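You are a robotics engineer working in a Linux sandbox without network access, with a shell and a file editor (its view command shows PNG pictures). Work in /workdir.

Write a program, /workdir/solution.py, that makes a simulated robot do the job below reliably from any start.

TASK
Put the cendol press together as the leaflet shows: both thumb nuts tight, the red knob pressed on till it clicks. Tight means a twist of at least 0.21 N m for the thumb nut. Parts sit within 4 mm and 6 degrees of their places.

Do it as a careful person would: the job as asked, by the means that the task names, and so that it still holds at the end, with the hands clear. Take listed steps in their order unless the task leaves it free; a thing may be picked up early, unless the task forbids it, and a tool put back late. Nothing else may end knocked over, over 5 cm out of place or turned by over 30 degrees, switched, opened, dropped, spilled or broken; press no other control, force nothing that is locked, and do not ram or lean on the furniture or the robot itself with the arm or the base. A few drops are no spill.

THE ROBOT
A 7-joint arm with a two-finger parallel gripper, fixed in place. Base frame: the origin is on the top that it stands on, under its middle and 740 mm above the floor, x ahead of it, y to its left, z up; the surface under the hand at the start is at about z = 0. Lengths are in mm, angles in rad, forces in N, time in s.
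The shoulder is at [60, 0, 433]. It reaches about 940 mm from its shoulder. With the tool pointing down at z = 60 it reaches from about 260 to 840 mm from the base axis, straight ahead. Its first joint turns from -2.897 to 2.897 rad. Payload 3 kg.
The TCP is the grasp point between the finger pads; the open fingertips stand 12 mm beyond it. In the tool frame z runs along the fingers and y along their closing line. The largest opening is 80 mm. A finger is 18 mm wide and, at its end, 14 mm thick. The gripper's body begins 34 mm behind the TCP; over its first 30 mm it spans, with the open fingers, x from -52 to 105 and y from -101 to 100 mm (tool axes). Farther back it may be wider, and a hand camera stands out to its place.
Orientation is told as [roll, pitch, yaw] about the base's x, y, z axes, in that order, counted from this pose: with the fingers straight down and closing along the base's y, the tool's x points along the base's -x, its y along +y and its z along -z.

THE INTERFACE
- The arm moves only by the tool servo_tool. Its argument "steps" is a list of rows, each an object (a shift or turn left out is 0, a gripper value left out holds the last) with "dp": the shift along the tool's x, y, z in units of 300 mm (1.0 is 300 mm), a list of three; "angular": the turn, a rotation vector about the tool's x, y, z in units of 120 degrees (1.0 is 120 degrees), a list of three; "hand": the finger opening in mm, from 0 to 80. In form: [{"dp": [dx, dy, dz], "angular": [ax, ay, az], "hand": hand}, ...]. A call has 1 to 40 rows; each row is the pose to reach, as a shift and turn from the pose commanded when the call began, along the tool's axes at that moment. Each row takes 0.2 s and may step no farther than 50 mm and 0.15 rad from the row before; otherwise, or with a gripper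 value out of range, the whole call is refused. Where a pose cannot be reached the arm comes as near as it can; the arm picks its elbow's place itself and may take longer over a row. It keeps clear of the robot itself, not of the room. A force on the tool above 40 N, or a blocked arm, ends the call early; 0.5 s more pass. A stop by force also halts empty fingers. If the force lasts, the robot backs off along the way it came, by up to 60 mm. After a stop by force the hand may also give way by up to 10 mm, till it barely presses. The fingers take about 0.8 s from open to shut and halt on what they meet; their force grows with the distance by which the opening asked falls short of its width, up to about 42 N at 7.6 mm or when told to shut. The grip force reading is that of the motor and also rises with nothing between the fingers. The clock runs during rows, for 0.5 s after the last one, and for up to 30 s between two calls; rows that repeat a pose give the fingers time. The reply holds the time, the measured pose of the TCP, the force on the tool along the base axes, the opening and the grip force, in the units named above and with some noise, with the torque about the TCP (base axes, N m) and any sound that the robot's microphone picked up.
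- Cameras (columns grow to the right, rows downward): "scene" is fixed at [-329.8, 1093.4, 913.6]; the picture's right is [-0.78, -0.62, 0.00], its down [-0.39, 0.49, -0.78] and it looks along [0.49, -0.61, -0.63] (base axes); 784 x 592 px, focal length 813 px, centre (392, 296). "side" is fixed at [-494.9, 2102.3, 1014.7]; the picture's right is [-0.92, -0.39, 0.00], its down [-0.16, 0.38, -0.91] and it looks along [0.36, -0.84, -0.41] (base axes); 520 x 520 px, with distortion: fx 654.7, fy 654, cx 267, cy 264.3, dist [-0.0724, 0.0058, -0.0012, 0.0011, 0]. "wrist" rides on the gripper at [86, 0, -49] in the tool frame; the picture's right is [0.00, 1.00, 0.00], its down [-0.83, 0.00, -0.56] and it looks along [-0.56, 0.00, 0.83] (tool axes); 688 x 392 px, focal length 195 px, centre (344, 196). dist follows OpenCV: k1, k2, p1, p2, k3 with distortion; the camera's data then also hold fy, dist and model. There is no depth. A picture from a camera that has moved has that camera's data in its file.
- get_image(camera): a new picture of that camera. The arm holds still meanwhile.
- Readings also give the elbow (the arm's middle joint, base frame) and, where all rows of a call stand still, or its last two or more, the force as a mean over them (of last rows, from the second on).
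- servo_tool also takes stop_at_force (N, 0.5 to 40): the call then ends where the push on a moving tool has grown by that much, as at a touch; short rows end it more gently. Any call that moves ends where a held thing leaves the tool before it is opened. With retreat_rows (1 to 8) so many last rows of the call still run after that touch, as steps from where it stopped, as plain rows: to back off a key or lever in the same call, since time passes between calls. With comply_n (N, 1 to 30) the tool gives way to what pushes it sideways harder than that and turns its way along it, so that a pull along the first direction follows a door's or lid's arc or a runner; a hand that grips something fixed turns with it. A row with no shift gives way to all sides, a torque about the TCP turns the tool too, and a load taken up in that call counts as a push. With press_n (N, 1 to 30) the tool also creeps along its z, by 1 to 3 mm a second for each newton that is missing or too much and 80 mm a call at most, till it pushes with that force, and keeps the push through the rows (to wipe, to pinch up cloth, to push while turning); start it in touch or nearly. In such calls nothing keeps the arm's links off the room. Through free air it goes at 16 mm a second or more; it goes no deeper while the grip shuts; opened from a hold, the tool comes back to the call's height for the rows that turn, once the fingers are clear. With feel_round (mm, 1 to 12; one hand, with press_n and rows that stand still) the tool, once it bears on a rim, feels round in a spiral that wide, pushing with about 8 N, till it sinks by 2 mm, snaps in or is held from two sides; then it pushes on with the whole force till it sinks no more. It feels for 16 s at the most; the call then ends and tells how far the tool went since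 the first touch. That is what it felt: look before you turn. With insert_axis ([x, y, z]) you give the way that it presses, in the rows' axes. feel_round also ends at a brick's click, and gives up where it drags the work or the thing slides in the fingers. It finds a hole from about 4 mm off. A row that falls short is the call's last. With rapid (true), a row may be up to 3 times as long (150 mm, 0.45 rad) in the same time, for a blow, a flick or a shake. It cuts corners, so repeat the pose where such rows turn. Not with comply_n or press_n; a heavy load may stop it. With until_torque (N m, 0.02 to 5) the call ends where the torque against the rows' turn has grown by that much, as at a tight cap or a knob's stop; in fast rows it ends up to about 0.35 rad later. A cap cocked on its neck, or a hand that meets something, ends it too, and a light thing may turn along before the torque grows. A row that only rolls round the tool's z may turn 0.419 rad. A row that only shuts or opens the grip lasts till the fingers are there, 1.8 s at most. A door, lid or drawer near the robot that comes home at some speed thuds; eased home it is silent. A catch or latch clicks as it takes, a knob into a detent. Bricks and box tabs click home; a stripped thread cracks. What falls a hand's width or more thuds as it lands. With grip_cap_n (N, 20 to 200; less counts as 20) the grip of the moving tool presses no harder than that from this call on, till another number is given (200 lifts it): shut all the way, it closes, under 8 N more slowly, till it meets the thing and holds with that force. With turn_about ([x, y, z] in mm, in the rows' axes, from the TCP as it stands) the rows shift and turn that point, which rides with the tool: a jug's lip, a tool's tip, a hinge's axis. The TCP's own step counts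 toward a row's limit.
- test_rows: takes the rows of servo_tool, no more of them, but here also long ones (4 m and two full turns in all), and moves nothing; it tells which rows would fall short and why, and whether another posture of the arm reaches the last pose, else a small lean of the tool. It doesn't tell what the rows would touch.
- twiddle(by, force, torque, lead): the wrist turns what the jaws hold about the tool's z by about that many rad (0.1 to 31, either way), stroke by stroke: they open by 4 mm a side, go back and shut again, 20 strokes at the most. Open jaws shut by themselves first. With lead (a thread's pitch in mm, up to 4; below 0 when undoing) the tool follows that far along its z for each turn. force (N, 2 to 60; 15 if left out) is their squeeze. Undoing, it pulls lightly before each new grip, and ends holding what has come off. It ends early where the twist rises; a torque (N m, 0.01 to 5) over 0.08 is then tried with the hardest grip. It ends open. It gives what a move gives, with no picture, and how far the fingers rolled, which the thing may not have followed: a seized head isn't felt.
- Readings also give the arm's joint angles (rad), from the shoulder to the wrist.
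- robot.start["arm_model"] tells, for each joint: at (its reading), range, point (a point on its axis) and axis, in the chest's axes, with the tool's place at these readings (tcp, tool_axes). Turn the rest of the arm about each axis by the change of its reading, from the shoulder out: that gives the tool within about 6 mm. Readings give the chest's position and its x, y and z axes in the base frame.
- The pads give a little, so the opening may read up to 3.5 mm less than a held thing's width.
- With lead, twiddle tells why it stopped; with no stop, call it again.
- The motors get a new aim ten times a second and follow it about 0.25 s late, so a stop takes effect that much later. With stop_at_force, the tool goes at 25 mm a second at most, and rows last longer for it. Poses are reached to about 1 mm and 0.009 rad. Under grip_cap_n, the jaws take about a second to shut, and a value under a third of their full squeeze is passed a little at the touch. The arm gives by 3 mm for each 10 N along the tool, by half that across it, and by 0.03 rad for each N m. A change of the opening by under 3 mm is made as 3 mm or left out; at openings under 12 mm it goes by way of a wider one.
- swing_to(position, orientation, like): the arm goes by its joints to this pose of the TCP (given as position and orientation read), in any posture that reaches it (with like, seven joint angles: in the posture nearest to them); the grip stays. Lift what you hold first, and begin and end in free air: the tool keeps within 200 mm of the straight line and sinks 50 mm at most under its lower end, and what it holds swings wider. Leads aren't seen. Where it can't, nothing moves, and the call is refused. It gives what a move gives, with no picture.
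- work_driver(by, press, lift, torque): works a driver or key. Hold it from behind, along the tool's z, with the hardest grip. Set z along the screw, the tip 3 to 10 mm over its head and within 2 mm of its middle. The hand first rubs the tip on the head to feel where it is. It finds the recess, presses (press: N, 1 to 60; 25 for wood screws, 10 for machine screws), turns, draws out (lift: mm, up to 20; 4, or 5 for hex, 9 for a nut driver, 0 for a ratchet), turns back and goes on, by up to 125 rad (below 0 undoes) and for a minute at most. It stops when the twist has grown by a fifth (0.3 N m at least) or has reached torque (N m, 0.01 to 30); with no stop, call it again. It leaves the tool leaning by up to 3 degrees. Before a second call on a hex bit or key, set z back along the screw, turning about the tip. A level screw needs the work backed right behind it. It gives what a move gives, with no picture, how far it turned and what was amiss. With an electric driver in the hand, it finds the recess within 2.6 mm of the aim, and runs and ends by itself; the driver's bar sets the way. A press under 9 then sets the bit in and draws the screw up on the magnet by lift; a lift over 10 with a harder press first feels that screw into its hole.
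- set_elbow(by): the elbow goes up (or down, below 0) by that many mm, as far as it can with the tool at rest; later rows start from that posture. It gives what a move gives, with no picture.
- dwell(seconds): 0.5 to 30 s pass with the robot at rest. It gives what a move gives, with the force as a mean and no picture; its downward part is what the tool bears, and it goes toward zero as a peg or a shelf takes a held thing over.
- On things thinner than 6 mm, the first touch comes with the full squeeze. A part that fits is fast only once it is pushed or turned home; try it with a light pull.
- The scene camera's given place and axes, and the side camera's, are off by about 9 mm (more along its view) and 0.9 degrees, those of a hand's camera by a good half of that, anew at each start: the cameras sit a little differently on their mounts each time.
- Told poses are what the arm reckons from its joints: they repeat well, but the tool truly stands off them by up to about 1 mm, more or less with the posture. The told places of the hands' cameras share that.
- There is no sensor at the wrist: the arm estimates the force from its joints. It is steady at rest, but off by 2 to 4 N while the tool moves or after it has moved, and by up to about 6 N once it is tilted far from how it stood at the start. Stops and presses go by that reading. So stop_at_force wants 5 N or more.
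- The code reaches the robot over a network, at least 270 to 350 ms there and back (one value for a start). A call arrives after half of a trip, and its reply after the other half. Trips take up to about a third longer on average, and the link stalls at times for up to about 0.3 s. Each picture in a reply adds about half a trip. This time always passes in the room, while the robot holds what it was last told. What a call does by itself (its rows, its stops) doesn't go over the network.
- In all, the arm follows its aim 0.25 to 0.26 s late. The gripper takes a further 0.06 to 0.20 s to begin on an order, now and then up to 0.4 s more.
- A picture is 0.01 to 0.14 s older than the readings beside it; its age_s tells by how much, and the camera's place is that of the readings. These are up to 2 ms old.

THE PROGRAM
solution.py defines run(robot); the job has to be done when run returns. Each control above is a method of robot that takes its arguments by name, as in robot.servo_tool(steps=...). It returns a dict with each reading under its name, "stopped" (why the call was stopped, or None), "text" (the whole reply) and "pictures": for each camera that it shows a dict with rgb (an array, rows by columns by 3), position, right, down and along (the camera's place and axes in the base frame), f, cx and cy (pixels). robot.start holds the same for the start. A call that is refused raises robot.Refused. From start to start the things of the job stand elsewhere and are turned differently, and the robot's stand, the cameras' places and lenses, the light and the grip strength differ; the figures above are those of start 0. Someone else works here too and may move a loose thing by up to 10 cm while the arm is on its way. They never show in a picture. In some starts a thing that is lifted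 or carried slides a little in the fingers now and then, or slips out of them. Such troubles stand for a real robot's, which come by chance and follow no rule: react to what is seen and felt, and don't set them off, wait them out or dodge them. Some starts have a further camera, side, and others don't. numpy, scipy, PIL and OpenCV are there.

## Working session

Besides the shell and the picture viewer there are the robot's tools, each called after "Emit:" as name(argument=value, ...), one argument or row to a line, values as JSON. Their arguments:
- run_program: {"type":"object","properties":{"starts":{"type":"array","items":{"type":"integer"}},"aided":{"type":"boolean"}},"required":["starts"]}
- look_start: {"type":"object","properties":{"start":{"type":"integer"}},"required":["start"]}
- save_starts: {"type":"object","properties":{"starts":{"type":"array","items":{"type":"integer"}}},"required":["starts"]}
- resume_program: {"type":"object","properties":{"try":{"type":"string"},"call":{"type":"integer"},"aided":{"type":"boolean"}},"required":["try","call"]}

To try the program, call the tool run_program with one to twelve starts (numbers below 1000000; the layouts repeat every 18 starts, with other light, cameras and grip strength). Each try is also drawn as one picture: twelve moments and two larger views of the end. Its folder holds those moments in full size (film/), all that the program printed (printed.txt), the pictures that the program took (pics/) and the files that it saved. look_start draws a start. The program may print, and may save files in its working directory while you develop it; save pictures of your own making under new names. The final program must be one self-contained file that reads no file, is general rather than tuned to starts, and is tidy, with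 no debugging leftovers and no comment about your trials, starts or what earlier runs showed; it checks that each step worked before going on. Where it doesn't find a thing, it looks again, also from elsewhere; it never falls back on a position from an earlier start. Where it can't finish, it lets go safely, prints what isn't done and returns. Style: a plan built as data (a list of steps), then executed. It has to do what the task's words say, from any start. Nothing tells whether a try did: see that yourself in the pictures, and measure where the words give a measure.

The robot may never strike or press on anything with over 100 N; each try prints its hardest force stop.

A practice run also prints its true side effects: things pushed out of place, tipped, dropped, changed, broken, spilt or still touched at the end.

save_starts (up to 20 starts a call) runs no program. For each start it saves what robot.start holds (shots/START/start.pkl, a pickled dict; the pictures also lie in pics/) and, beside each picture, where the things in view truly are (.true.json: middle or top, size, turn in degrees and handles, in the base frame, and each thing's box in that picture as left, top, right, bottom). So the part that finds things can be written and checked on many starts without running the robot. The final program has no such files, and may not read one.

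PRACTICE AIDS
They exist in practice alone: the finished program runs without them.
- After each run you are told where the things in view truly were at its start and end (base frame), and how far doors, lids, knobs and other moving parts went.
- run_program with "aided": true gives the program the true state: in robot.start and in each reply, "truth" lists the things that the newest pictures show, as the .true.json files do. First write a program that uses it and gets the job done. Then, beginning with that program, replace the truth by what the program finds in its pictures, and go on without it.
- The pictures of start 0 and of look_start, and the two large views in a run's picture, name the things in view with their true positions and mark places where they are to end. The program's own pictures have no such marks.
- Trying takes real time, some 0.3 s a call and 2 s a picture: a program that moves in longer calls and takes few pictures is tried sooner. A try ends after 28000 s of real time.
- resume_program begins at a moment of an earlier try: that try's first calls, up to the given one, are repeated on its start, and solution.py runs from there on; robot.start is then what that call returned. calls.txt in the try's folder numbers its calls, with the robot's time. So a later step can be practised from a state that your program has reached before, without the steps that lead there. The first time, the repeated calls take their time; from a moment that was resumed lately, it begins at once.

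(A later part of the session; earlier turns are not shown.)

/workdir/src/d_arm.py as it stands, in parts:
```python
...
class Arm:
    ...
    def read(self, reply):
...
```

```bash
cd /workdir && cat src/i_scout.py src/h_eyes.py
```

```text
# -------------------------------------------------------------------- keeping track of the things
# A gaze is the camera's distance, and the hand's turn and tilt in degrees.

CALIBRATION_GAZES = [(310, -80, 5), (320, -40, 40), (290, 0, 15), (320, 40, 40), (310, 80, 5)]
SEARCH_GAZES = [(300, -45, 10), (300, 0, 32), (300, 45, 10)]
CLOSE_GAZES = [(200, -65, -10), (190, 0, 48), (200, 65, -10)]
SLIDE = (0.5, 0.3, 3, 2, 0.5, 1)    # how a thing may move in the fingers: x along their line, z up
TRAYS = {"blue tray": ("bowl", "sieve", "knob", "lid", "plunger", "barrel"),
         "ribbed tray": ("yoke", "cradle", "spacer", "spacer", "nut", "nut")}


class Scout(Eyes):
    """Leads the camera about, and keeps the arm's model of the table true."""

    def __init__(self, arm):
        super().__init__(arm)
        self.base = None
        self.clarity = 0.8      # how well the held thing's edges showed when it was taken
        self.unmoved = set()    # things that were missed in a picture, yet found in their places

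    def tour(self, point, gazes):
        return [self.look() for gaze in gazes if self.arm.gaze(np.r_[point[:2], max(point[2], 15)], *gaze)]

    def overview(self, direction, yaw=0.0):
        return self.tour(SHOULDER * (1, 1, 0) + apply(turn(z=direction), (330, 0, 0)), [(410, yaw, 10)])

    def sight(self, kind, views, middle):
        """Add one of the large things, looking farther and farther round until it shows."""
        for aside in (0, -40, 40, -80, 80, -120, 120):
            direction = bearing(middle) + aside
            views += self.overview(direction) if aside else []
            spot = SHOULDER + apply(turn(z=aside), middle - SHOULDER)
            fit = self.find(kind, views[-3:], spot, 420)
            if fit and fit.score() > GONE + 0.1:
                self.arm.things.append(Thing(kind, fit.pose))
                return self.arm.things[-1]
        raise Trouble(f"the {kind} is nowhere to be seen")

    def survey(self):
        """Find everything on the table, and calibrate the camera on the way."""
        arm, scene = self.arm, self.arm.robot.start["pictures"]["scene"]
        arm.move(at_height(arm.aim, max(arm.aim[2, 3], 335)))
        arm.things[1:] = [Thing("unseen", np.eye(4))]
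        watched = scene["position"] - scene["along"] * scene["position"][2] / scene["along"][2]
        views = self.overview(bearing(watched)) or [self.look()]
        self.balance(views[0])
        self.base = self.sight("base", views, apply(views[0].camera(), 150 * UP))
        middle = self.base.pose[:3, 3]
        for aside in (-20, 20):
            views += self.overview(bearing(middle) + aside, -aside)
        leaflet, *trays = (self.sight(kind, views, middle) for kind in ("leaflet", *TRAYS))
        beside = (inverse(leaflet.pose) @ trays[1].pose)[0, 3]
        arm.things[1:2] = [Thing("fence", leaflet.pose @ wall) for wall in (
            shift(y=97), turn(z=-90 * np.sign(beside)) @ shift(y=abs(beside) + 290))]
        views += self.tour(middle, CALIBRATION_GAZES)
        for _ in range(2):
            self.calibrate(self.base, views)
        for thing in (leaflet, *trays):
            self.seek(thing, views, 130, GONE + 0.1)
        for tray in trays:
            near = self.tour(tray.pose[:3, 3], SEARCH_GAZES)
            for kind in TRAYS[tray.kind]:
                arm.things.append(self.seek(Thing(kind, tray.pose), near))
            views += near
        self.adjust([thing for thing in arm.things if thing.kind in PATCHES], views)

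    def haunts(self, last):
        """Where to look for something: at its last place, then on the trays and the base."""
        return [last] + sorted((thing.pose[:3, 3] for thing in self.arm.things if thing.kind in FLOORS),
                               key=lambda spot: length(spot - last))

    def seek(self, thing, views=None, radius=280, sure=SURE):
        """Find a standing thing round its last place: in the views, else by looking there and elsewhere."""
        spots = self.haunts(thing.pose[:3, 3])
        for spot, seen in [(spots[0], views)] * bool(views) + [(spot, None) for spot in spots]:
            seen = seen or self.tour(spot, SEARCH_GAZES)
            fit = self.find(thing.kind, seen, spot, radius, thing) if seen else None
            NOTE("seek", thing.kind, fit and fit.score(), fit and fit.pose[:3, 3])  # DEV
            if fit and fit.score() > sure:
                self.put(thing, self.resting(thing.kind, fit.pose))
                return thing
        raise Trouble(f"the {thing.kind} is nowhere to be seen")

    def recover(self, part):
        """Find a part that has left its place, and the way that it lies."""
        for spot in self.haunts(part.middle * (1, 1, 0)):
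            views, poses = [], []
            for gazes, radius in ((SEARCH_GAZES, 280), (CLOSE_GAZES, 25)):
                views += self.tour(spot, gazes) or self.tour(spot, SEARCH_GAZES)
                fit = views and self.likeliest(part, [*poses, *self.fallen_poses(part, views, spot, radius)], views)
                if not fit:
                    break
                spot, poses = Thing(part.kind, fit.pose).middle, [fit.pose]
            if fit and fit.score() > FAIR:
                part.pose = self.levelled(part.kind, top_toward(part.kind, fit.pose, UP))
                return part
        raise Trouble(f"the {part.kind} is nowhere to be seen")

    def levelled(self, kind, pose):
        """The pose, set level and onto its support if it is that near to it."""
        level = upright(pose @ core(kind), Thing(kind, pose).middle[2]) @ inverse(core(kind))
        for near in (self.resting(kind, level), level):
            if abs(near - level)[2, 3] < 3.5 and abs(apply(pose - level, skin(kind))[:, 2]).max() < 3.5:
                return near
        return pose

    def put(self, thing, pose):
        """Note a thing's new pose; what is built on the base goes with it."""
        period = PERIODS.get(thing.kind, 360)
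        thing.pose = pose @ turn(z=period * round((heading(thing.pose) - heading(pose)) / period))
        for part in self.arm.things:
            if part.seat is not None:
                part.pose = self.base.pose @ part.seat

    def track(self, thing, views):
        """Follow a thing in new views; false if they show that it has left its place."""
        fit = Fit(thing.kind, thing.pose, views, self.arm.others(thing))
        if fit.count < 20:
            return True
        score = fit.snap(4, 4, 0, 0, 0, 2 * (thing.kind in PERIODS)).refine().score()
        NOTE("track", thing.kind, fit.count, round(score, 2), motion(inverse(thing.pose) @ fit.pose))  # DEV
        if score > SURE and apart(fit.pose, thing.pose) > 2:
            self.put(thing, slid(thing.pose, fit.pose))
        return score > GONE or fit.quality > SURE

    def review(self, views, near):
        """Check the loose things near one of them, and seek the missing; true if none was."""
        gone = [thing for thing in self.arm.others()
                if thing.kind in PATCHES and thing.seat is None and thing not in self.unmoved
                and apart(thing.pose, near.pose) < 230 and not self.track(thing, views)]
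        for thing in gone:
            before, search = thing.pose, self.recover if is_loose_part(thing) else self.seek
            if apart(search(thing).pose, before) < 5:
                self.unmoved.add(thing)
        return not gone

    def pinpoint(self, thing, views, *but):
        """A thing's pose in close views. Its height is left free, so that errors of the camera's
        place shift it just as they shift the part in the hand."""
        slack = {"post": 0.6, "base": 0.6}.get(thing.kind, 2.0)
        spin = slack * (thing.kind in PERIODS)
        fit = Fit(thing.kind, thing.pose, views, self.arm.others(thing, *but),
                  (slack, slack, 0.5, 0.02, 0.02, spin / 2 + 0.01))
        fit = fit.or_snapped(0.05, 2, 2, 0, 0, 0, 2 * spin)
        NOTE("pinpoint", thing.kind, fit.count, round(fit.quality, 2), motion(inverse(thing.pose) @ fit.pose), "err", ERR(thing.kind, fit.pose))  # DEV
        return fit.pose if fit.quality > 0.4 else thing.pose

    def gauge(self, views, settling=None):
        """Find how the held thing sits in the fingers: as it has just settled, or after a slide."""
        arm, before = self.arm, self.arm.pose @ self.arm.hold
        kind, views = arm.held.kind, [view.riding() for view in views]
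        if settling:
            fit = Fit(kind, before, views, [], settling).or_snapped(0.05, *np.multiply(settling, (3, 3, 0, 0, 0, 0)))
            self.clarity = fit.quality
        else:
            pinch = upright(arm.pose @ turn(z=90), arm.pose[2, 3])

            def sunk(down):
                pose = shift(z=-down) @ before
                return Fit(kind, pose, views, [], SLIDE, inverse(pose) @ pinch)
            fit = sunk(0).or_snapped(0.08, 0, 0, 6, 0, 0, 0)
            if fit.quality < 0.9 * self.clarity:
                wide = max((sunk(down).snap(0, 0, 2, 12, 0, 0).refine() for down in range(-8, 25, 4)),
                           key=lambda other: other.quality * min(other.count / max(fit.count, 1), 1))
                fit = wide if wide.quality > fit.quality + 0.1 else fit
        NOTE("gauge", kind, fit.count, round(fit.quality, 2), round(fit.strayed(before), 1), motion(inverse(arm.pose) @ fit.pose @ inverse(arm.hold)), "err", ERR(kind, fit.pose))  # DEV
        if fit.quality > GONE and (settling or fit.strayed(before) > 0.5):
            arm.hold = inverse(arm.pose) @ fit.pose


# For things that are not round: the turn after which they look the same.
PERIODS = {"base": 180, "cradle": 180, "yoke": 180, "blue tray": 90, "ribbed tray": 360,
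           "leaflet": 360}
LONG = ("cradle", "yoke")
SURE = 0.5      # the score from which a fit counts as the thing
FAIR = 0.4      # the same where no better view is to be had
GONE = 0.25     # the score under which a thing is taken to have left its place
TOPPLES = {"bowl": (0, 20, 180), "cradle": (0, 15, -15), "yoke": (0, 45, 90, -45), "spacer": (0,),
           "barrel": (0, 20), "plunger": (0, 20)}
FLOORS = {"base": 18.0, "blue tray": 4.0, "ribbed tray": 4.0}


class Fit:
    """A thing's pose, drawn onto its edges in some views.

    `play` tells how far it may be expected to stray from the first guess, in the three shifts and
    the three turns of the axes `pivot`, which stand upright if none are given.
    """

    def __init__(self, kind, pose, views, blockers, play=None, pivot=None):
        self.kind, self.pose, self.guess = kind, pose, pose
        self.views, self.blockers = views, blockers
        pivot = inverse(pose) @ upright(pose, pose[2, 3]) if pivot is None else pivot
        self.from_pivot = np.array([motion(pivot @ nudge(six) @ inverse(pivot)) * 100
                                    for six in np.eye(6) / 100]).T
        standing = (20, 20, 0.5, 0.05, 0.05, 20 if kind in PERIODS else 0.01)
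        self.play = np.array(standing if play is None else play)
        self.trace()

    def trace(self):
        outlines = [Outline(self.kind, self.pose, view, self.blockers) for view in self.views]
        self.outlines = [outline for outline in outlines if len(outline.points) > 5]
        self.count = sum(len(outline.points) for outline in self.outlines)

    def snap(self, *reaches):
        """Take the best pose on a grid that reaches so far in the three shifts and three turns."""
        count = 13 if np.count_nonzero(reaches) < 4 else 9
        grid = np.stack(np.meshgrid(*(np.linspace(-reach, reach, count if reach else 1)
                                      for reach in reaches)), -1).reshape(-1, 6) @ self.from_pivot.T
        if self.outlines:
            votes = sum(outline.votes(self.pose, grid) for outline in self.outlines)
            self.guess = self.pose = self.pose @ nudge(grid[votes.argmax()])
            self.trace()
        return self

    def equations(self, reach):
        """Weighted rows: the effect of the thing's motion and of the camera's, and the miss."""
        rows, agreed = [], 0.0
        for outline in self.outlines:
            miss, distinct = outline.misses(self.pose, reach)
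            weight = np.sqrt(distinct) / (1 + (2 * miss / reach) ** 2) / 0.7
            rows.append(np.c_[outline.by_thing, outline.by_camera, miss] * weight[:, None])
            agreed += (distinct * np.exp(-miss ** 2)).sum()
        self.quality = agreed / max(self.count, 1)
        back = np.c_[np.eye(6, 12), motion(inverse(self.pose) @ self.guess)]
        rows.append(np.linalg.solve(self.from_pivot, back) / self.play[:, None])
        return np.vstack(rows)

    def refine(self, reaches=(3, 2.5, 2, 1.5, 1.5)):
        for reach in reaches:
            rows = self.equations(reach)
            self.pose = self.pose @ nudge(np.linalg.lstsq(rows[:, :6], rows[:, 12], rcond=None)[0])
        return self

    def or_snapped(self, margin, *reaches):
        """The refined fit, or one refined after a snap if that is better by the margin."""
        other = copy(self).snap(*reaches).refine()
        return other if other.quality > self.refine().quality + margin else self

    def strayed(self, pose):
        """By how many pixels the edges lie off those of another pose."""
        step = motion(inverse(pose) @ self.pose)
        return np.sqrt(sum(((outline.by_thing @ step) ** 2).sum() for outline in self.outlines)
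                       / max(self.count, 1))

    def score(self):
        """From 0 to 1, how well edges and colour bear the pose out."""
        lying = self.kind in LYING_PATCHES and lean(self.pose) > 45
        colour = (LYING_PATCHES if lying else PATCHES)[self.kind][0]
        points, right, count = apply(self.pose, PATCHES[self.kind][1]), 0.5, 1.0
        for outline in self.outlines:
            view = outline.view
            tint, shown = view.tint(colour, points)
            shown = (shown > 0) & ~hidden(points, view.camera()[:3, 3], self.blockers + view.load, -0.5)
            right, count = right + tint[shown].sum(), count + shown.sum()
        return self.quality * np.sqrt(right / count) * self.count / (self.count + 8)


def laid_out(points, places, view, radius):
    """Points of a thing at many places; those in front of it and beyond a radius sink to its foot."""
    placed = places[:, None] + points
    facing = (view.camera()[:2, 3] - places[:, :2]) @ points[:, :2].T > 0
    placed[..., 2] -= points[:, 2] * (facing & (length(points[:, :2]) > radius))
    return placed


def toppled(kind, place, lying):
    """Poses in which a part may have come to rest at a place."""
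    for tilt in range(76, 105, 7) if lying else TOPPLES.get(kind, (0, 20, 50, 90, 135, 180)):
        for yaw in [0] if lying or kind in LONG or tilt % 180 == 0 else range(0, 360, 30):
            yield place @ laid(kind, turn(z=yaw) @ turn(x=tilt))


def is_loose_part(thing):
    return thing.kind in HANDLING and thing.seat is None


class Eyes:
    """Finds things in the pictures of the hand camera."""

    def __init__(self, arm):
        self.arm = arm
        self.told_mount = inverse(arm.pose) @ told_pose(arm.robot.start["pictures"]["wrist"])
        self.mount = self.told_mount

    def look(self):
        return View(self.arm.robot.get_image(camera="wrist")["pictures"]["wrist"], self)

    def calibrate(self, base, views):
        """Find how the camera sits on the hand: the base has to stand still from view to view."""
        corners = np.array(list(product((-100, 100), (-60, 60), (18,))))
        sights = []
        for view in views:
            fit = Fit("base", base.pose, [view], self.arm.others(base), (20, 20, 8, 0.4, 0.4, 20))
            fit.snap(24, 24, 0, 0, 0, 7).snap(12, 12, 28, 0, 0, 2).snap(3, 3, 6, 0, 0, 1).refine()
            if fit.count > 100 and fit.quality > 0.4:
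                sights.append((view.tool, apply(inverse(view.camera()) @ fit.pose, corners)))
        if len(sights) < 4:
            raise Trouble("the camera could not be calibrated")

        def misfit(x):
            return np.concatenate([x[:6] / (5, 5, 5, 0.4, 0.4, 0.4)] + [
                (apply(hand @ self.told_mount @ nudge(x[:6]), seen)
                 - apply(base.pose @ nudge((*x[6:8], 0, 0, 0, x[8])), corners)).ravel()
                for hand, seen in sights])
        x = least_squares(misfit, np.zeros(9), loss="soft_l1", diff_step=1e-4).x
        self.mount = self.told_mount @ nudge(x[:6])
        base.pose = base.pose @ nudge((*x[6:8], 0, 0, 0, x[8]))
        self.adjust([base], views)

    def adjust(self, things, views):
        """Refine the things' poses and the camera's place together."""
        fits = [Fit(thing.kind, thing.pose, views, self.arm.others(thing),
                    (20, 20, 0.01, 0.005, 0.005, 20 if thing.kind in PERIODS else 0.01))
                for thing in things]
        for reach in (3, 2, 1.5, 1.5):
            blocks = [fit.equations(reach) for fit in fits]
            shared = np.vstack(blocks)
            step = np.linalg.lstsq(np.c_[block_diag(*(rows[:, :6] for rows in blocks)),
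                                         shared[:, 6:12]], shared[:, 12], rcond=None)[0]
            self.mount = self.mount @ nudge(step[-6:])
            for thing, fit, own in zip(things, fits, step.reshape(-1, 6)):
                thing.pose = fit.pose = fit.pose @ nudge(own)
        for view in views:
            view.mask()

    def balance(self, view):
        """Take the table, the greenest of the plain surfaces in an overview, as grey."""
        colours = cv2.blur(view.rgb, (9, 9))[:230].reshape(-1, 3)
        plain = colours[(np.ptp(colours, axis=1) < 0.2 * colours.max(1)) & (colours.min(1) > 70)]
        green = plain[:, 1] / plain[:, 0]
        self.grey = 1.05 * np.median(plain[green > np.median(green)], 0)

    def resting(self, kind, pose):
        """The pose at the height at which a thing would rest there."""
        supports = [thing for thing in self.arm.things if thing.kind in FLOORS]
        if kind in LONG:
            keel = apply(at_height(pose, 0.5), np.linspace((-85, 0, 0), (85, 0, 0), 60))
            levels = [z for z in (0, 4, 14) if clearance(keel + z * UP, supports) > 0] + [19]
        else:
            levels = [FLOORS[thing.kind] for thing in supports if kind not in PERIODS and all(
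                abs(inverse(thing.pose) @ pose)[:2, 3] < bounds(thing.kind)[1][:2])] + [0]
        return upright(pose, levels[0])

    def proposals(self, kind, views, middle, radius, lying=False):
        """Poses at which the pictures have a patch of the thing's colour, the best first."""
        colour, inner, outer = (LYING_PATCHES if lying else PATCHES)[kind]
        size, period = bounds(kind)[1][:2].min(), 360 if lying else PERIODS.get(kind, 1)
        girth = size + 3 if period == 1 else np.inf
        step = np.clip(size / 3.5, 4, 14) + 3 * (kind == "yoke")
        grid = np.mgrid[-radius:radius:step, -radius:radius:step, 0:1].reshape(3, -1).T
        grid = grid[length(grid) < radius] + (*middle[:2], 14 if kind in LONG else 2)
        yaws = range(0, period, 5 if size > 100 or kind == "plunger" else 10)
        scores = np.zeros((len(yaws), len(grid)))
        for row, yaw in zip(scores, yaws):
            alive = np.arange(len(grid))
            for points, weight in ((inner, 1.0), (outer, -0.8)):
                points = apply(turn(z=yaw), points)
                right, shown = np.sum([view.tint(colour, laid_out(points, grid[alive], view, girth))
                                       for view in views], (0, 3))
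                row[alive] += weight * right / (shown + 0.3 * len(points))
                alive = alive[row[alive] > 0.2]
        best, scores = scores.argmax(0), scores.max(0)
        while scores.max() > 0.12:
            i = scores.argmax()
            yield shift(*grid[i]) @ turn(z=yaws[best[i]])
            scores[length(grid - grid[i]) < max(size, 16)] = 0

    def find(self, kind, views, middle, radius, but=None):
        """The best fit of a kind of thing within a radius, clear of the things already known."""
        riders = [thing for thing in self.arm.things if thing.seat is not None and kind == "base"]
        others, fits = [thing for thing in self.arm.others(but, *riders) if thing.kind not in UNREAL], []
        for pose in islice(self.proposals(kind, views, middle, radius), 25):
            pose = self.resting(kind, pose)
            patch = apply(pose, PATCHES[kind][1])
            if any(thing.distance(patch).min() < (3 if thing.kind == kind else -3)
                   for thing in others if "tray" not in thing.kind):
                continue
            fit = Fit(kind, pose, views, others + [Thing(part.kind, pose @ part.seat) for part in riders])
            if fit.count > 12:
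                reach = 15 if kind in PERIODS else 8
                fits.append(fit.snap(reach, reach, 0, 0, 0, 6 * (kind in PERIODS)).refine())
                if len(fits) == 8 or fits[-1].score() > SURE + 0.1:
                    break
        self.fits = fits  # DEV
        return max(fits, key=Fit.score, default=None)

    def fallen_poses(self, part, views, middle, radius):
        """Poses, any way up, at which the pictures have a patch of a part's colour."""
        kind = part.kind
        taken = [thing for thing in self.arm.others(part) if thing.kind == kind or not is_loose_part(thing)]
        for lying in {False, kind in LYING_PATCHES}:
            places = (self.resting(kind, pose) for pose in self.proposals(kind, views, middle, radius, lying))
            for place in islice((pose for pose in places if clearance(apply(pose, [12 * UP]), taken) > 0),
                                10 if lying or kind in LONG else 3):
                yield from toppled(kind, place, lying)

    def likeliest(self, part, poses, views):
        """Of the fits that begin at the poses, the one that shows best and neither sinks nor floats."""
        kind, others = part.kind, [thing for thing in self.arm.others(part) if thing.kind not in UNREAL]
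        firm = [thing for thing in others if not is_loose_part(thing)]

        def fit_at(pose):
            flat = abs(pose[2, 2]) > 0.9999 and kind not in LONG
            play = (10, 10, 0.3, 0.05, 0.05) if flat else (10, 10, 12, 20, 20)
            return Fit(kind, pose, views, others, (*play, 10 if kind in LONG else 0.01), core(kind))

        def merit(fit):
            points = apply(fit.pose, skin(kind))
            sunk, afloat = min(clearance(points, firm), 0), max(clearance(points, others), 0)
            single = all(thing.distance(points).mean() > 5 for thing in others if thing.kind == kind)
            return single * fit.score() * np.exp(-(sunk / 6) ** 2) * (0.7 + 0.3 * np.exp(-(afloat / 4) ** 2))
        fits = [fit.snap(*fit.play[:3], 0, 0, 0).refine((4, 3, 2)) for fit in map(fit_at, poses)]
        for count in (10, 4):
            fits = [fit_at(fit.pose) for fit in sorted(fits, key=merit)[-count:]]
            fits = [fit.or_snapped(0, *((3, 3, 6, 8, 8, 0) * (fit.play > 1))) for fit in fits]
        self.fits = sorted(((merit(fit), fit) for fit in fits), key=lambda pair: -pair[0])  # DEV
        NOTE("likeliest", kind, [(round(m, 2), round(lean(f.pose)), (f.pose @ core(kind))[:3, 3].round().tolist()) for m, f in self.fits[:1]])  # DEV
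        return max((fit for fit in fits if merit(fit) > GONE), key=merit, default=None)
```

```bash
cd /workdir && cat src/d_arm.py src/e_pilot.py; cat dev/spy.py dev/tail.py dev/mkslip.sh
```

```text
# ------------------------------------------------------------------------------ moving the arm

class Arm:
    """The robot's controls, taking poses in the base frame."""

    def __init__(self, robot):
        self.robot = robot
        self.heard = ""
        self.read(robot.start)
        self.aim = self.pose
        self.opening = round(self.width)

    def read(self, reply):
        self.reply = reply
        self.pose = shift(*reply["position"]) @ DOWN
        self.pose[:3, :3] = (Rotation.from_euler("xyz", reply["orientation"]).as_matrix()
                             @ self.pose[:3, :3])
        self.joints = np.array(reply["joint angles"])
        self.force = np.array(reply.get("mean force", reply["ft_force"]))
        self.width = reply["width"]
        self.heard += str(reply.get("heard") or "")

    def follow(self, poses, **options):
        """Run one call through the poses; true if it got to the last one."""
        steps = [inverse(self.aim) @ pose for pose in poses]
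        self.read(self.robot.servo_tool(steps=[
            {"dp": (step[:3, 3] / 300).tolist(), "hand": float(self.opening),
             "angular": (rotation_vector(step) / np.radians(120)).tolist()}
            for step in steps], **options))
        self.fell_short = "out of reach" in self.reply["text"]
        done = not self.reply["stopped"] and not self.fell_short
        if done:
            self.aim = poses[-1]
        elif "on the row's line" in (self.reply["stopped"] or ""):
            row = min(int(re.search(r"row (\d+)", self.reply["stopped"])[1]), len(poses))
            before, after = ([self.aim] + list(poses))[row - 1:row + 1]
            way = unit(after[:3, 3] - before[:3, 3])
            self.aim = shift(*(way * (way @ (self.pose - after)[:3, 3]))) @ after
        else:
            self.aim = self.pose
        return done

    def through(self, goals, pace=25.0, turning=7.0, **options):
        """Go straight from pose to pose; true if nothing stopped the arm."""
        poses = path([self.aim] + goals, pace, turning)
        return all(self.follow(poses[i:i + 40], **options) for i in range(0, len(poses), 40))

    def move(self, goal, pace=25.0, turning=7.0, **options):
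        return self.through([goal], pace, turning, **options)

    def go(self, goal, pace=15.0, **options):
        """Go straight to a pose where nothing should be in the way."""
        if not self.move(goal, pace, **options):
            raise Trouble("the arm was stopped on its way")

    def set_fingers(self, opening, grip_cap_n=200):
        self.opening = int(round(opening))
        self.follow([self.aim], grip_cap_n=grip_cap_n)

    def swing(self, joints):
        pose = forward(joints)
        angles = Rotation.from_matrix((pose @ DOWN)[:3, :3]).as_euler("xyz")
        self.read(self.robot.swing_to(position=pose[:3, 3].tolist(), orientation=angles.tolist(),
                                      like=joints.tolist()))
        self.aim = self.pose if self.reply["stopped"] else pose
        return not self.reply["stopped"]

    def settle(self, goal, points, within=0.35, tries=6):
        """Correct the aim until points that ride with the tool are level with where `goal` puts them."""
        for _ in range(tries):
            error = apply(goal, points) - apply(self.pose, points)
            if length(error[:, :2]).max() < within:
                break
            middle = apply(self.pose, points).mean(0)
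            spin = np.degrees(rotation_vector(goal @ inverse(self.pose)))[2] * (len(points) > 1)
            self.follow([shift(*(middle + 0.7 * error.mean(0))) @ turn(z=0.6 * spin)
                         @ shift(*-middle) @ self.aim])


def tool(yaw=0.0, tilt=0.0, roll=0.0):
    """Fingers down, turned about the vertical, then tipped toward the camera or sideways."""
    return turn(z=yaw) @ DOWN @ turn(y=tilt) @ turn(x=roll)


def bearing(point):
    return np.degrees(np.arctan2(point[1] - SHOULDER[1], point[0] - SHOULDER[0]))


def posture_near(pose, joints):
    """The easy posture nearest to the joints that reaches a pose, leaned out if need be."""
    found, strain = map(np.concatenate, zip(postures(pose), postures(leaned_out(pose))))
    return found[np.argmin(strain + 3 * ((found - joints) ** 2).sum(1))] if len(found) else None


@dataclass
class Way:
    """Poses that the hand passes through, from free air down to its work."""
    cost: float
    poses: list
    opening: int
    shut: float                 # the fingers' opening at their work
    joints: np.ndarray = None   # the posture to begin in


class Pilot(Arm):
    """The arm among the things: it plans its ways so as to touch none of them."""

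    def __init__(self, robot):
        super().__init__(robot)
        self.things = [Thing("stand", np.eye(4))]
        self.held = None
        self.hold = None    # the held thing's pose in the tool's axes
        self.tried = []     # poses at which the hand has worked without success

    def others(self, *but):
        return [thing for thing in self.things if thing is not self.held and thing not in but]

    def hand_gap(self, pose, opening, things, load=False, within=30.0):
        """The gap between the hand, with its load if asked, and the things."""
        points = hand_skin(opening)
        if load and self.held:
            points = np.vstack([points, apply(self.hold, skin(self.held.kind))])
        gap = clearance(apply(pose, points), things, within=within)
        tips = [apply(inverse(pose) @ thing.pose, TIPS[thing.kind]) for thing in things
                if thing.kind in TIPS and apart(pose, thing.pose) < 260]
        if tips and gap > 0:
            tips = np.vstack(tips)
            gap = min(gap, *(solid.distance(tips).min() - 4 for solid in hand_solids(opening)))
        return gap

    def wrist_gap(self, joints):
        links = Linkage(joints)
        return min(clearance(links.spheres(), self.others(), links.RADII), links.own_gap(),
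                   shoulder_gaps(apply(forward(joints), hand_skin(0)), links.axes[1]).min())

    def gap(self, joints):
        return min(self.hand_gap(forward(joints), round(self.width), self.others(), load=True),
                   self.wrist_gap(joints))

    def after(self, joints, poses):
        """The posture that going straight through the poses leads to; None if the arm cannot."""
        ends, strain = servoed(joints[None], [forward(joints)] + poses)
        return ends[0] if strain[0] < 20 else None

    def can_pass(self, poses):
        """Whether the arm has the reach and the room to go straight through the poses."""
        ends = [self.after(self.joints, poses[:count + 1]) for count in range(len(poses))]
        return (all(end is not None and self.wrist_gap(end) > 10 for end in ends)
                and self.room([self.aim] + poses, self.width, load=True) > 6)

    def aloft(self, joints):
        """The posture straight above this one that first has room for a swing."""
        best = self.gap(joints), joints
        for rise in range(30, 270, 30):
            pose = shift(z=rise) @ forward(joints)
            risen = [end for end in (self.after(joints, [via]) for via in (leaned_out(pose), pose))
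                     if end is not None] if best[0] < 25 else []
            if not risen or self.gap(risen[0]) < min(best[0], 1):
                break
            best = max(best, (self.gap(risen[0]), risen[0]), key=lambda pair: pair[0])
        return best[1]

    def routes(self, goal, detours):
        """Chains of postures from here to the goal, the shortest first."""
        def ways_out(joints):
            pose = forward(joints)
            out = (pose[:3, 3] - SHOULDER) * (1, 1, 0)
            lane = shift(*(unit(out) * np.clip(length(out), 380, 480) - out))
            ways = [[]]
            for level in (250, 400, 330):
                high = shift(z=max(level - pose[2, 3], 0)) @ pose
                above, aside = (posture_near(via, joints) for via in (high, lane @ high))
                ways += [[above], [aside], [above, aside]]
            for detour in detours:
                beside = posture_near(shift(*detour) @ pose, joints)
                ways += [[beside], [beside, aside]]
            return [way for way in ways if all(posture is not None for posture in way)]
        routes = [np.array([self.joints, *first, *last[::-1], goal])
                  for first, last in product(ways_out(self.joints), ways_out(goal))]
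        return sorted(routes, key=lambda route: (abs(np.diff(route, axis=0)).max(1) + 0.2).sum())

    def clear_route(self, goal):
        wanted = np.clip(min(self.gap(self.joints), self.gap(goal)) - 3, 2, 22)

        @lru_cache(maxsize=None)
        def least_gap(a, b):
            count = int(abs(np.subtract(a, b)).max() / 0.07) + 2
            least = np.inf
            for i in sorted(range(1, count), key=lambda i: i * 0.618 % 1):
                least = min(least, self.gap(np.add(a, np.subtract(b, a) * i / count)))
                if least < wanted / 2:
                    break
            return least
        for detours in ([], ring(130, 0, 8)):
            for gap, route in product((wanted, wanted / 2), self.routes(goal, detours)):
                if all(least_gap(tuple(a), tuple(b)) >= gap for a, b in zip(route, route[1:])):
                    return route
        raise Trouble("the arm has no clear way")

    def cross(self, start, end):
        """Swing between postures: in halves if it is far or refused, a refused bit by the servo."""
        span = abs(end - start).max()
        try:
            if span < 1.4:
                return self.swing(end)
        except self.robot.Refused:
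            if span < 0.2:
                return self.after(self.joints, [forward(end)]) is not None and self.move(forward(end))
        return self.cross(start, (start + end) / 2) and self.cross((start + end) / 2, end)

    def travel(self, joints):
        """Up into free air, across by the joints, and straight down to the posture."""
        clear = self.aloft(self.joints)
        if clear is not self.joints:
            self.go(forward(clear))
        above = self.aloft(joints)
        route = self.clear_route(above)
        if not all(map(self.cross, route, route[1:])):
            raise Trouble("the arm was stopped on its way")
        if above is not joints:
            self.go(forward(joints))

    def room(self, poses, opening, *but, load=False, pace=20):
        """The least gap that the hand leaves to the things as it goes straight from pose to pose."""
        least, things = np.inf, self.others(*but)
        for pose in poses[-1:] + path(poses[::-1], pace, 8):
            least = min(least, self.hand_gap(pose, round(opening), things, load, 14))
            if least < 0:
                return least
        return self.room(poses, opening, *but, load=load, pace=5) if least < 6 < pace else least

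    def ease(self, poses):
        """The best posture for passing through the poses, and what it costs the arm."""
        starts = postures(poses[0])[0][:240:3]
        ends, costs = servoed(starts, poses)
        costs += 0.25 * abs(starts - self.joints).max(1)
        best, least = None, np.inf
        for i in np.argsort(costs)[:16:4]:
            gap = min(map(self.wrist_gap, (starts[i], ends[i]))) if costs[i] < least else 0
            if gap > 6 and costs[i] + 30 / gap - 1 < least:
                best, least = starts[i], costs[i] + 30 / gap - 1
        return best, least

    def choose(self, ways, *but, margin=1.0):
        """The way that leaves the hand most room and costs the arm least, or None."""
        def crowding(poses, opening):
            room = self.room(poses, opening, *but)
            return 8 / room if room > margin else np.inf

        def bound(way):
            steps = (motion(inverse(pose) @ way.poses[-1]) for pose in self.tried)
            return (way.cost + crowding(way.poses[-1:], way.opening)
                    + 2 * sum(length(step) < 20 for step in steps))
        best, least = None, np.inf
        for cost, way in sorted(((bound(way), way) for way in ways), key=lambda pair: pair[0]):
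            if cost >= least:
                break
            way.joints, strain = self.ease(way.poses)
            if cost + strain < least:
                cost += (max(crowding(way.poses, way.opening), crowding(way.poses[-1:], way.shut))
                         - crowding(way.poses[-1:], way.opening))
                if cost + strain < least:
                    best, least = way, cost + strain
        return best and replace(best, cost=least)

    def gaze(self, point, distance, yaw, tilt):
        """Bring the camera before a point, about as asked; false if there is no room for that."""
        sight = CAMERA + distance * apply(turn(y=-21), UP)
        for limit, more_yaw, more_tilt in product((3, 6), (0, 30, -30), (0, 10, -10, 20, -20)):
            pose = (shift(*point) @ tool(bearing(point) + yaw + more_yaw, tilt + more_tilt)
                    @ shift(*-sight))
            if self.hand_gap(pose, round(self.width), self.others(), load=True) > 24:
                joints, cost = self.ease([pose])
                if cost < limit:
                    self.travel(joints)
                    return True
        return False



# ---- development wrapper
import pickle as _pk, time as _time
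np.set_printoptions(precision=2,suppress=True,linewidth=200)
NAMES={'press base':'base','enamel bowl':'bowl','cradle plate':'cradle','yoke bar':'yoke','sieve cup':'sieve','barrel lid':'lid','thumb nut':'nut','palm knob':'knob','cendol press leaflet':'leaflet','draining tray':'blue tray'}
class Spy:
    STD=('t','position','orientation','ft_force','moment','width','grasp_force','joint angles','elbow','chest position','chest axes','stopped','text','pictures','truth','arm_model',"joints allow a turn about the tool's z of",'stops so far','taken')
    def __init__(s,r):
        s.r=r; s.start=r.start; s.Refused=r.Refused; s.n=0; s.np=0; s.last=r.start; s.truth=r.start.get('truth'); s.log=open('log.txt','w',buffering=1); s.tag=''; s.extra={}
        import builtins
        def pr(*a,**k): builtins.print(*a,**k); builtins.print('>>',*a,file=s.log)
        globals()['print']=pr; globals()['SPY']=s
    def note(s,*a):
        import builtins; builtins.print('##',*a,file=s.log)
    def __getattr__(s,name):
        def call(**k):
            try: rep=getattr(s.r,name)(**k)
            except s.r.Refused as e:
                s.log.write(f'REFUSED {name} {e} {np.round(k.get("like",0),2)} {np.round(k.get("position",0))}\n'); raise
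            s.n+=1
            kk={a:b for a,b in k.items() if a not in('steps','position','orientation','like')}
            if name=='get_image':
                s.truth=rep.get('truth')
                pc=rep['pictures'][k['camera']]
                _pk.dump(dict(pc,rgb=cv2.imencode('.png',pc['rgb'])[1],reading={a:b for a,b in s.last.items() if a!='pictures'},truth=s.truth,**s.extra),open(f'{s.n:03d}_{s.tag}.pkl','wb'))
                s.log.write(f'{s.n} picture {s.tag}\n')
            elif 'position' in rep:
                s.last=rep
                ex={a:b for a,b in rep.items() if a not in s.STD and not a.startswith('stopped')}
                s.log.write(f"{s.n} t{rep['t']} {name[:5]}{len(k.get('steps',[])) or ''} {kk or ''} p{rep['position']} o{rep['orientation']} F{rep['ft_force']} M{rep['moment']} w{rep['width']}/{rep['grasp_force']} q{np.round(rep['joint angles'],2).tolist()} {(rep['stopped'] or '')[:60].replace('the force on the tool changed by as much as','force')} {ex or ''}\n".replace(', ',','))
            else: s.log.write(f"{s.n} {name} {rep['text']}\n")
            return rep
        return call
def true_things(truth):
    return [Thing(NAMES.get(t['name'],t['name']),shift(t['centre'][0],t['centre'][1],t['foot_top_z'][0])@turn(z=t['yaw'])) for t in truth or [] if NAMES.get(t['name'],t['name']) in SOLIDS]

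def NOTE(*a):
    if 'SPY' in globals(): SPY.note(*a)
def ERR(kind,pose):
    T=true_things(SPY.truth) if 'SPY' in globals() else []
    if kind=='post': T=[Thing('post',t.pose@shift(x)) for t in T if t.kind=='base' for x in(-POST,POST)]
    T=[t for t in T if t.kind==kind]
    if not T: return None
    t=min(T,key=lambda t:apart(t.pose,pose))
    return np.r_[(pose-t.pose)[:3,3],[wrap(heading(pose)-heading(t.pose),PERIODS[kind])] if kind in PERIODS else []].round(1)
_run=run
def run(robot):
    import sys,traceback
    spy=Spy(robot); look=Eyes.look; build=Fitter.build; cur={'k':'survey','old':[]}
    def look2(self):
        f=sys._getframe(1)
        while f.f_code.co_name.startswith('<'): f=f.f_back
        a=self.arm; spy.tag=cur['k']+'_'+f.f_code.co_name
        spy.extra=dict(mount=self.mount,told=self.told_mount,grey=getattr(self,'grey',None),hold=a.hold,held=a.things.index(a.held) if a.held else None,things=[(t.kind,t.pose,t.seat) for t in a.things])
        v=look(self)
        for t in spy.truth or []:
            k=NAMES.get(t['name'],t['name']); c=np.array(t['centre']); same=[o for o in cur['old'] if o[0]==k]
            if len(same)<(2 if k in('nut','spacer') else 1) and all(length(o[1]-c)>5 for o in same): cur['old'].append([k,c]); continue
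            o=min(same,key=lambda o:length(o[1]-c))
            if length(o[1]-c)>3:
                if k!=cur['k'] or not a.held: spy.note('MOVED',k,o[1],c,'tilt',t['tilt'])
                if len(same)>1: o=[q for q in same if not any(length(q[1]-u['centre'])<3 for u in spy.truth if u is not t)]; o=min(o or same,key=lambda o:length(o[1]-c))
                o[1]=c
        return v
    def build2(self,step):
        cur['k']=step.kind; spy.note('STEP',step.kind,step.x,'cpu',round(_time.process_time())); return build(self,step)
    Eyes.look=look2; Fitter.build=build2
    import builtins
    globals()['print']=lambda *a:(builtins.print('>>',*a,file=spy.log),'is in place' in str(a[0]) or 'test slip' in str(a[0]) or builtins.print(*a))
    try: _run(spy)
    except Exception: print(traceback.format_exc()[-700:])
#!/bin/bash
# mkslip.sh "python settings"
cd /workdir; (cat src/[a-z]_*.py dev/spy.py; echo "SEED=0; DROP=list(HANDLING); HEIGHT=(30,80); KICK=12; $1"; cat dev/slip.py dev/tail.py) > solution.py; python3 -m py_compile solution.py && wc -l solution.py
```

```bash
cd /workdir && cat dev/qstat.py; cat dev/sub.py; ls runs | tail -15; ls runs/050* | head; cat > /tmp/ratio.py <<'E'
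import re,glob,sys,collections
R=collections.defaultdict(list)
for f in sorted(glob.glob('/workdir/runs/0[45]*/**/log.txt',recursive=True)):
    lines=open(f).read().split('\n'); cl=None; tag=''
    for i,l in enumerate(lines):
        m=re.match(r'\d+ picture (\S+)',l)
        if m: tag=m[1]
        m=re.match(r'## gauge (\w+) (\d+) ([\d.]+)',l)
        if m:
            q=float(m[3])
            if 'shut_on' in tag or tag.endswith('_grip'): cl=q
            elif cl: R[m[1]].append((round(q/cl,2),q,f.split('runs/')[1][:-8],tag))
for k,v in R.items(): print(k,len(v),sorted(v)[:4])
E
python3 /tmp/ratio.py
```

```text
import sys,glob,collections,numpy as np
Q=collections.defaultdict(list)
for d in sys.argv[1:]:
    prev=''; pp=[]
    for l in open(d+'/log.txt'):
        w=l.split()
        if ' picture ' in l: tag=w[2]
        if l.startswith('## gauge'): Q[w[2],'settle' if tag.endswith(('_grip','shut_on')) else 'held'].append((float(w[4]),d[-11:]))
        if l.startswith('## inspect'): Q[w[2],'inspect'].append((float(w[4]),d[-11:]))
        if l.startswith('## pinpoint') and tag.endswith(('approach','_grip')): Q[w[2],'pin'].append((float(w[4]),d[-11:]))
for k in sorted({k for k,_ in Q}):
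    print(k,*[f"| {w} {np.round(np.percentile([q for q,_ in Q[k,w]],(0,10,50)),2)}" for w in('pin','settle','held','inspect') if Q[k,w]])
def sub(f,a,b,n=1):
    f=f if '/' in f else [g for g in __import__('glob').glob('/workdir/src/'+f+'_*.py')][0]
    s=open(f).read(); assert s.count(a)>=1,(f,a); open(f,'w').write(s.replace(a,b) if n==0 else s.replace(a,b,n))
def block(f,a,b,new):
    f=f if '/' in f else [g for g in __import__('glob').glob('/workdir/src/'+f+'_*.py')][0]
    s=open(f).read(); i=s.index(a); j=s.index(b,i+1) if b else len(s); open(f,'w').write(s[:i]+new+s[j:])
049_start11
050_start10
050_start12
050_start13
050_start14
050_start4
050_start8
051_start8
052_start10
053_start15
053_start16
053_start17
054_start1
054_start17
054_start2
runs/050_start10:
003_survey_tour.pkl
005_survey_tour.pkl
007_survey_tour.pkl
009_survey_tour.pkl
011_survey_tour.pkl
013_survey_tour.pkl
015_survey_tour.pkl
017_survey_tour.pkl
020_survey_tour.pkl
bowl 100 [(0.58, 0.56, '042_start7', 'bowl_thread'), (0.6, 0.58, '042_start7', 'bowl_thread'), (0.64, 0.59, '044_start2', 'bowl_thread'), (0.67, 0.62, '044_start2', 'bowl_thread')]
cradle 129 [(0.79, 0.49, '053_start15', 'cradle_fit'), (0.81, 0.52, '050_start4', 'cradle_thread'), (0.81, 0.6, '044_start2', 'cradle_fit'), (0.82, 0.58, '044_start5', 'cradle_thread')]
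spacer 176 [(0.87, 0.73, '042_start9', 'spacer_side_views'), (0.87, 0.78, '049_start11', 'spacer_side_views'), (0.87, 0.83, '053_start16', 'spacer_thread'), (0.89, 0.8, '042_start7', 'spacer_fit')]
sieve 98 [(0.77, 0.46, '044_start11', 'sieve_thread'), (0.77, 0.48, '050_start4', 'sieve_thread'), (0.77, 0.48, '050_start4', 'sieve_thread'), (0.79, 0.49, '050_start4', 'sieve_thread')]
barrel 80 [(0.87, 0.71, '050_start12', 'barrel_fit'), (0.91, 0.62, '050_start13', 'barrel_fit'), (0.91, 0.75, '050_start12', 'barrel_thread'), (0.94, 0.64, '050_start13', 'barrel_thread')]
plunger 80 [(0.84, 0.74, '044_start3', 'plunger_thread'), (0.86, 0.65, '049_start11', 'plunger_thread'), (0.86, 0.75, '050_start8', 'plunger_thread'), (0.87, 0.65, '050_start4', 'plunger_thread')]
lid 120 [(0.73, 0.57, '042_start7', 'lid_thread'), (0.78, 0.54, '044_start11', 'lid_thread'), (0.79, 0.62, '042_start7', 'lid_thread'), (0.83, 0.5, '044_start6', 'lid_thread')]
yoke 121 [(0.35, 0.28, '054_start2', 'yoke_fit'), (0.56, 0.48, '049_start11', 'yoke_thread'), (0.58, 0.5, '049_start11', 'yoke_thread'), (0.73, 0.61, '042_start9', 'yoke_side_views')]
nut 213 [(0.51, 0.37, '044_start3', 'nut_side_views'), (0.57, 0.25, '053_start16', 'nut_thread'), (0.83, 0.4, '053_start16', 'nut_thread'), (0.84, 0.31, '053_start16', 'nut_side_views')]
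knob 72 [(0.77, 0.66, '042_start7', 'knob_fit'), (0.78, 0.67, '042_start7', 'knob_side_views'), (0.84, 0.72, '042_start7', 'knob_thread'), (0.86, 0.74, '042_start7', 'knob_thread')]
```

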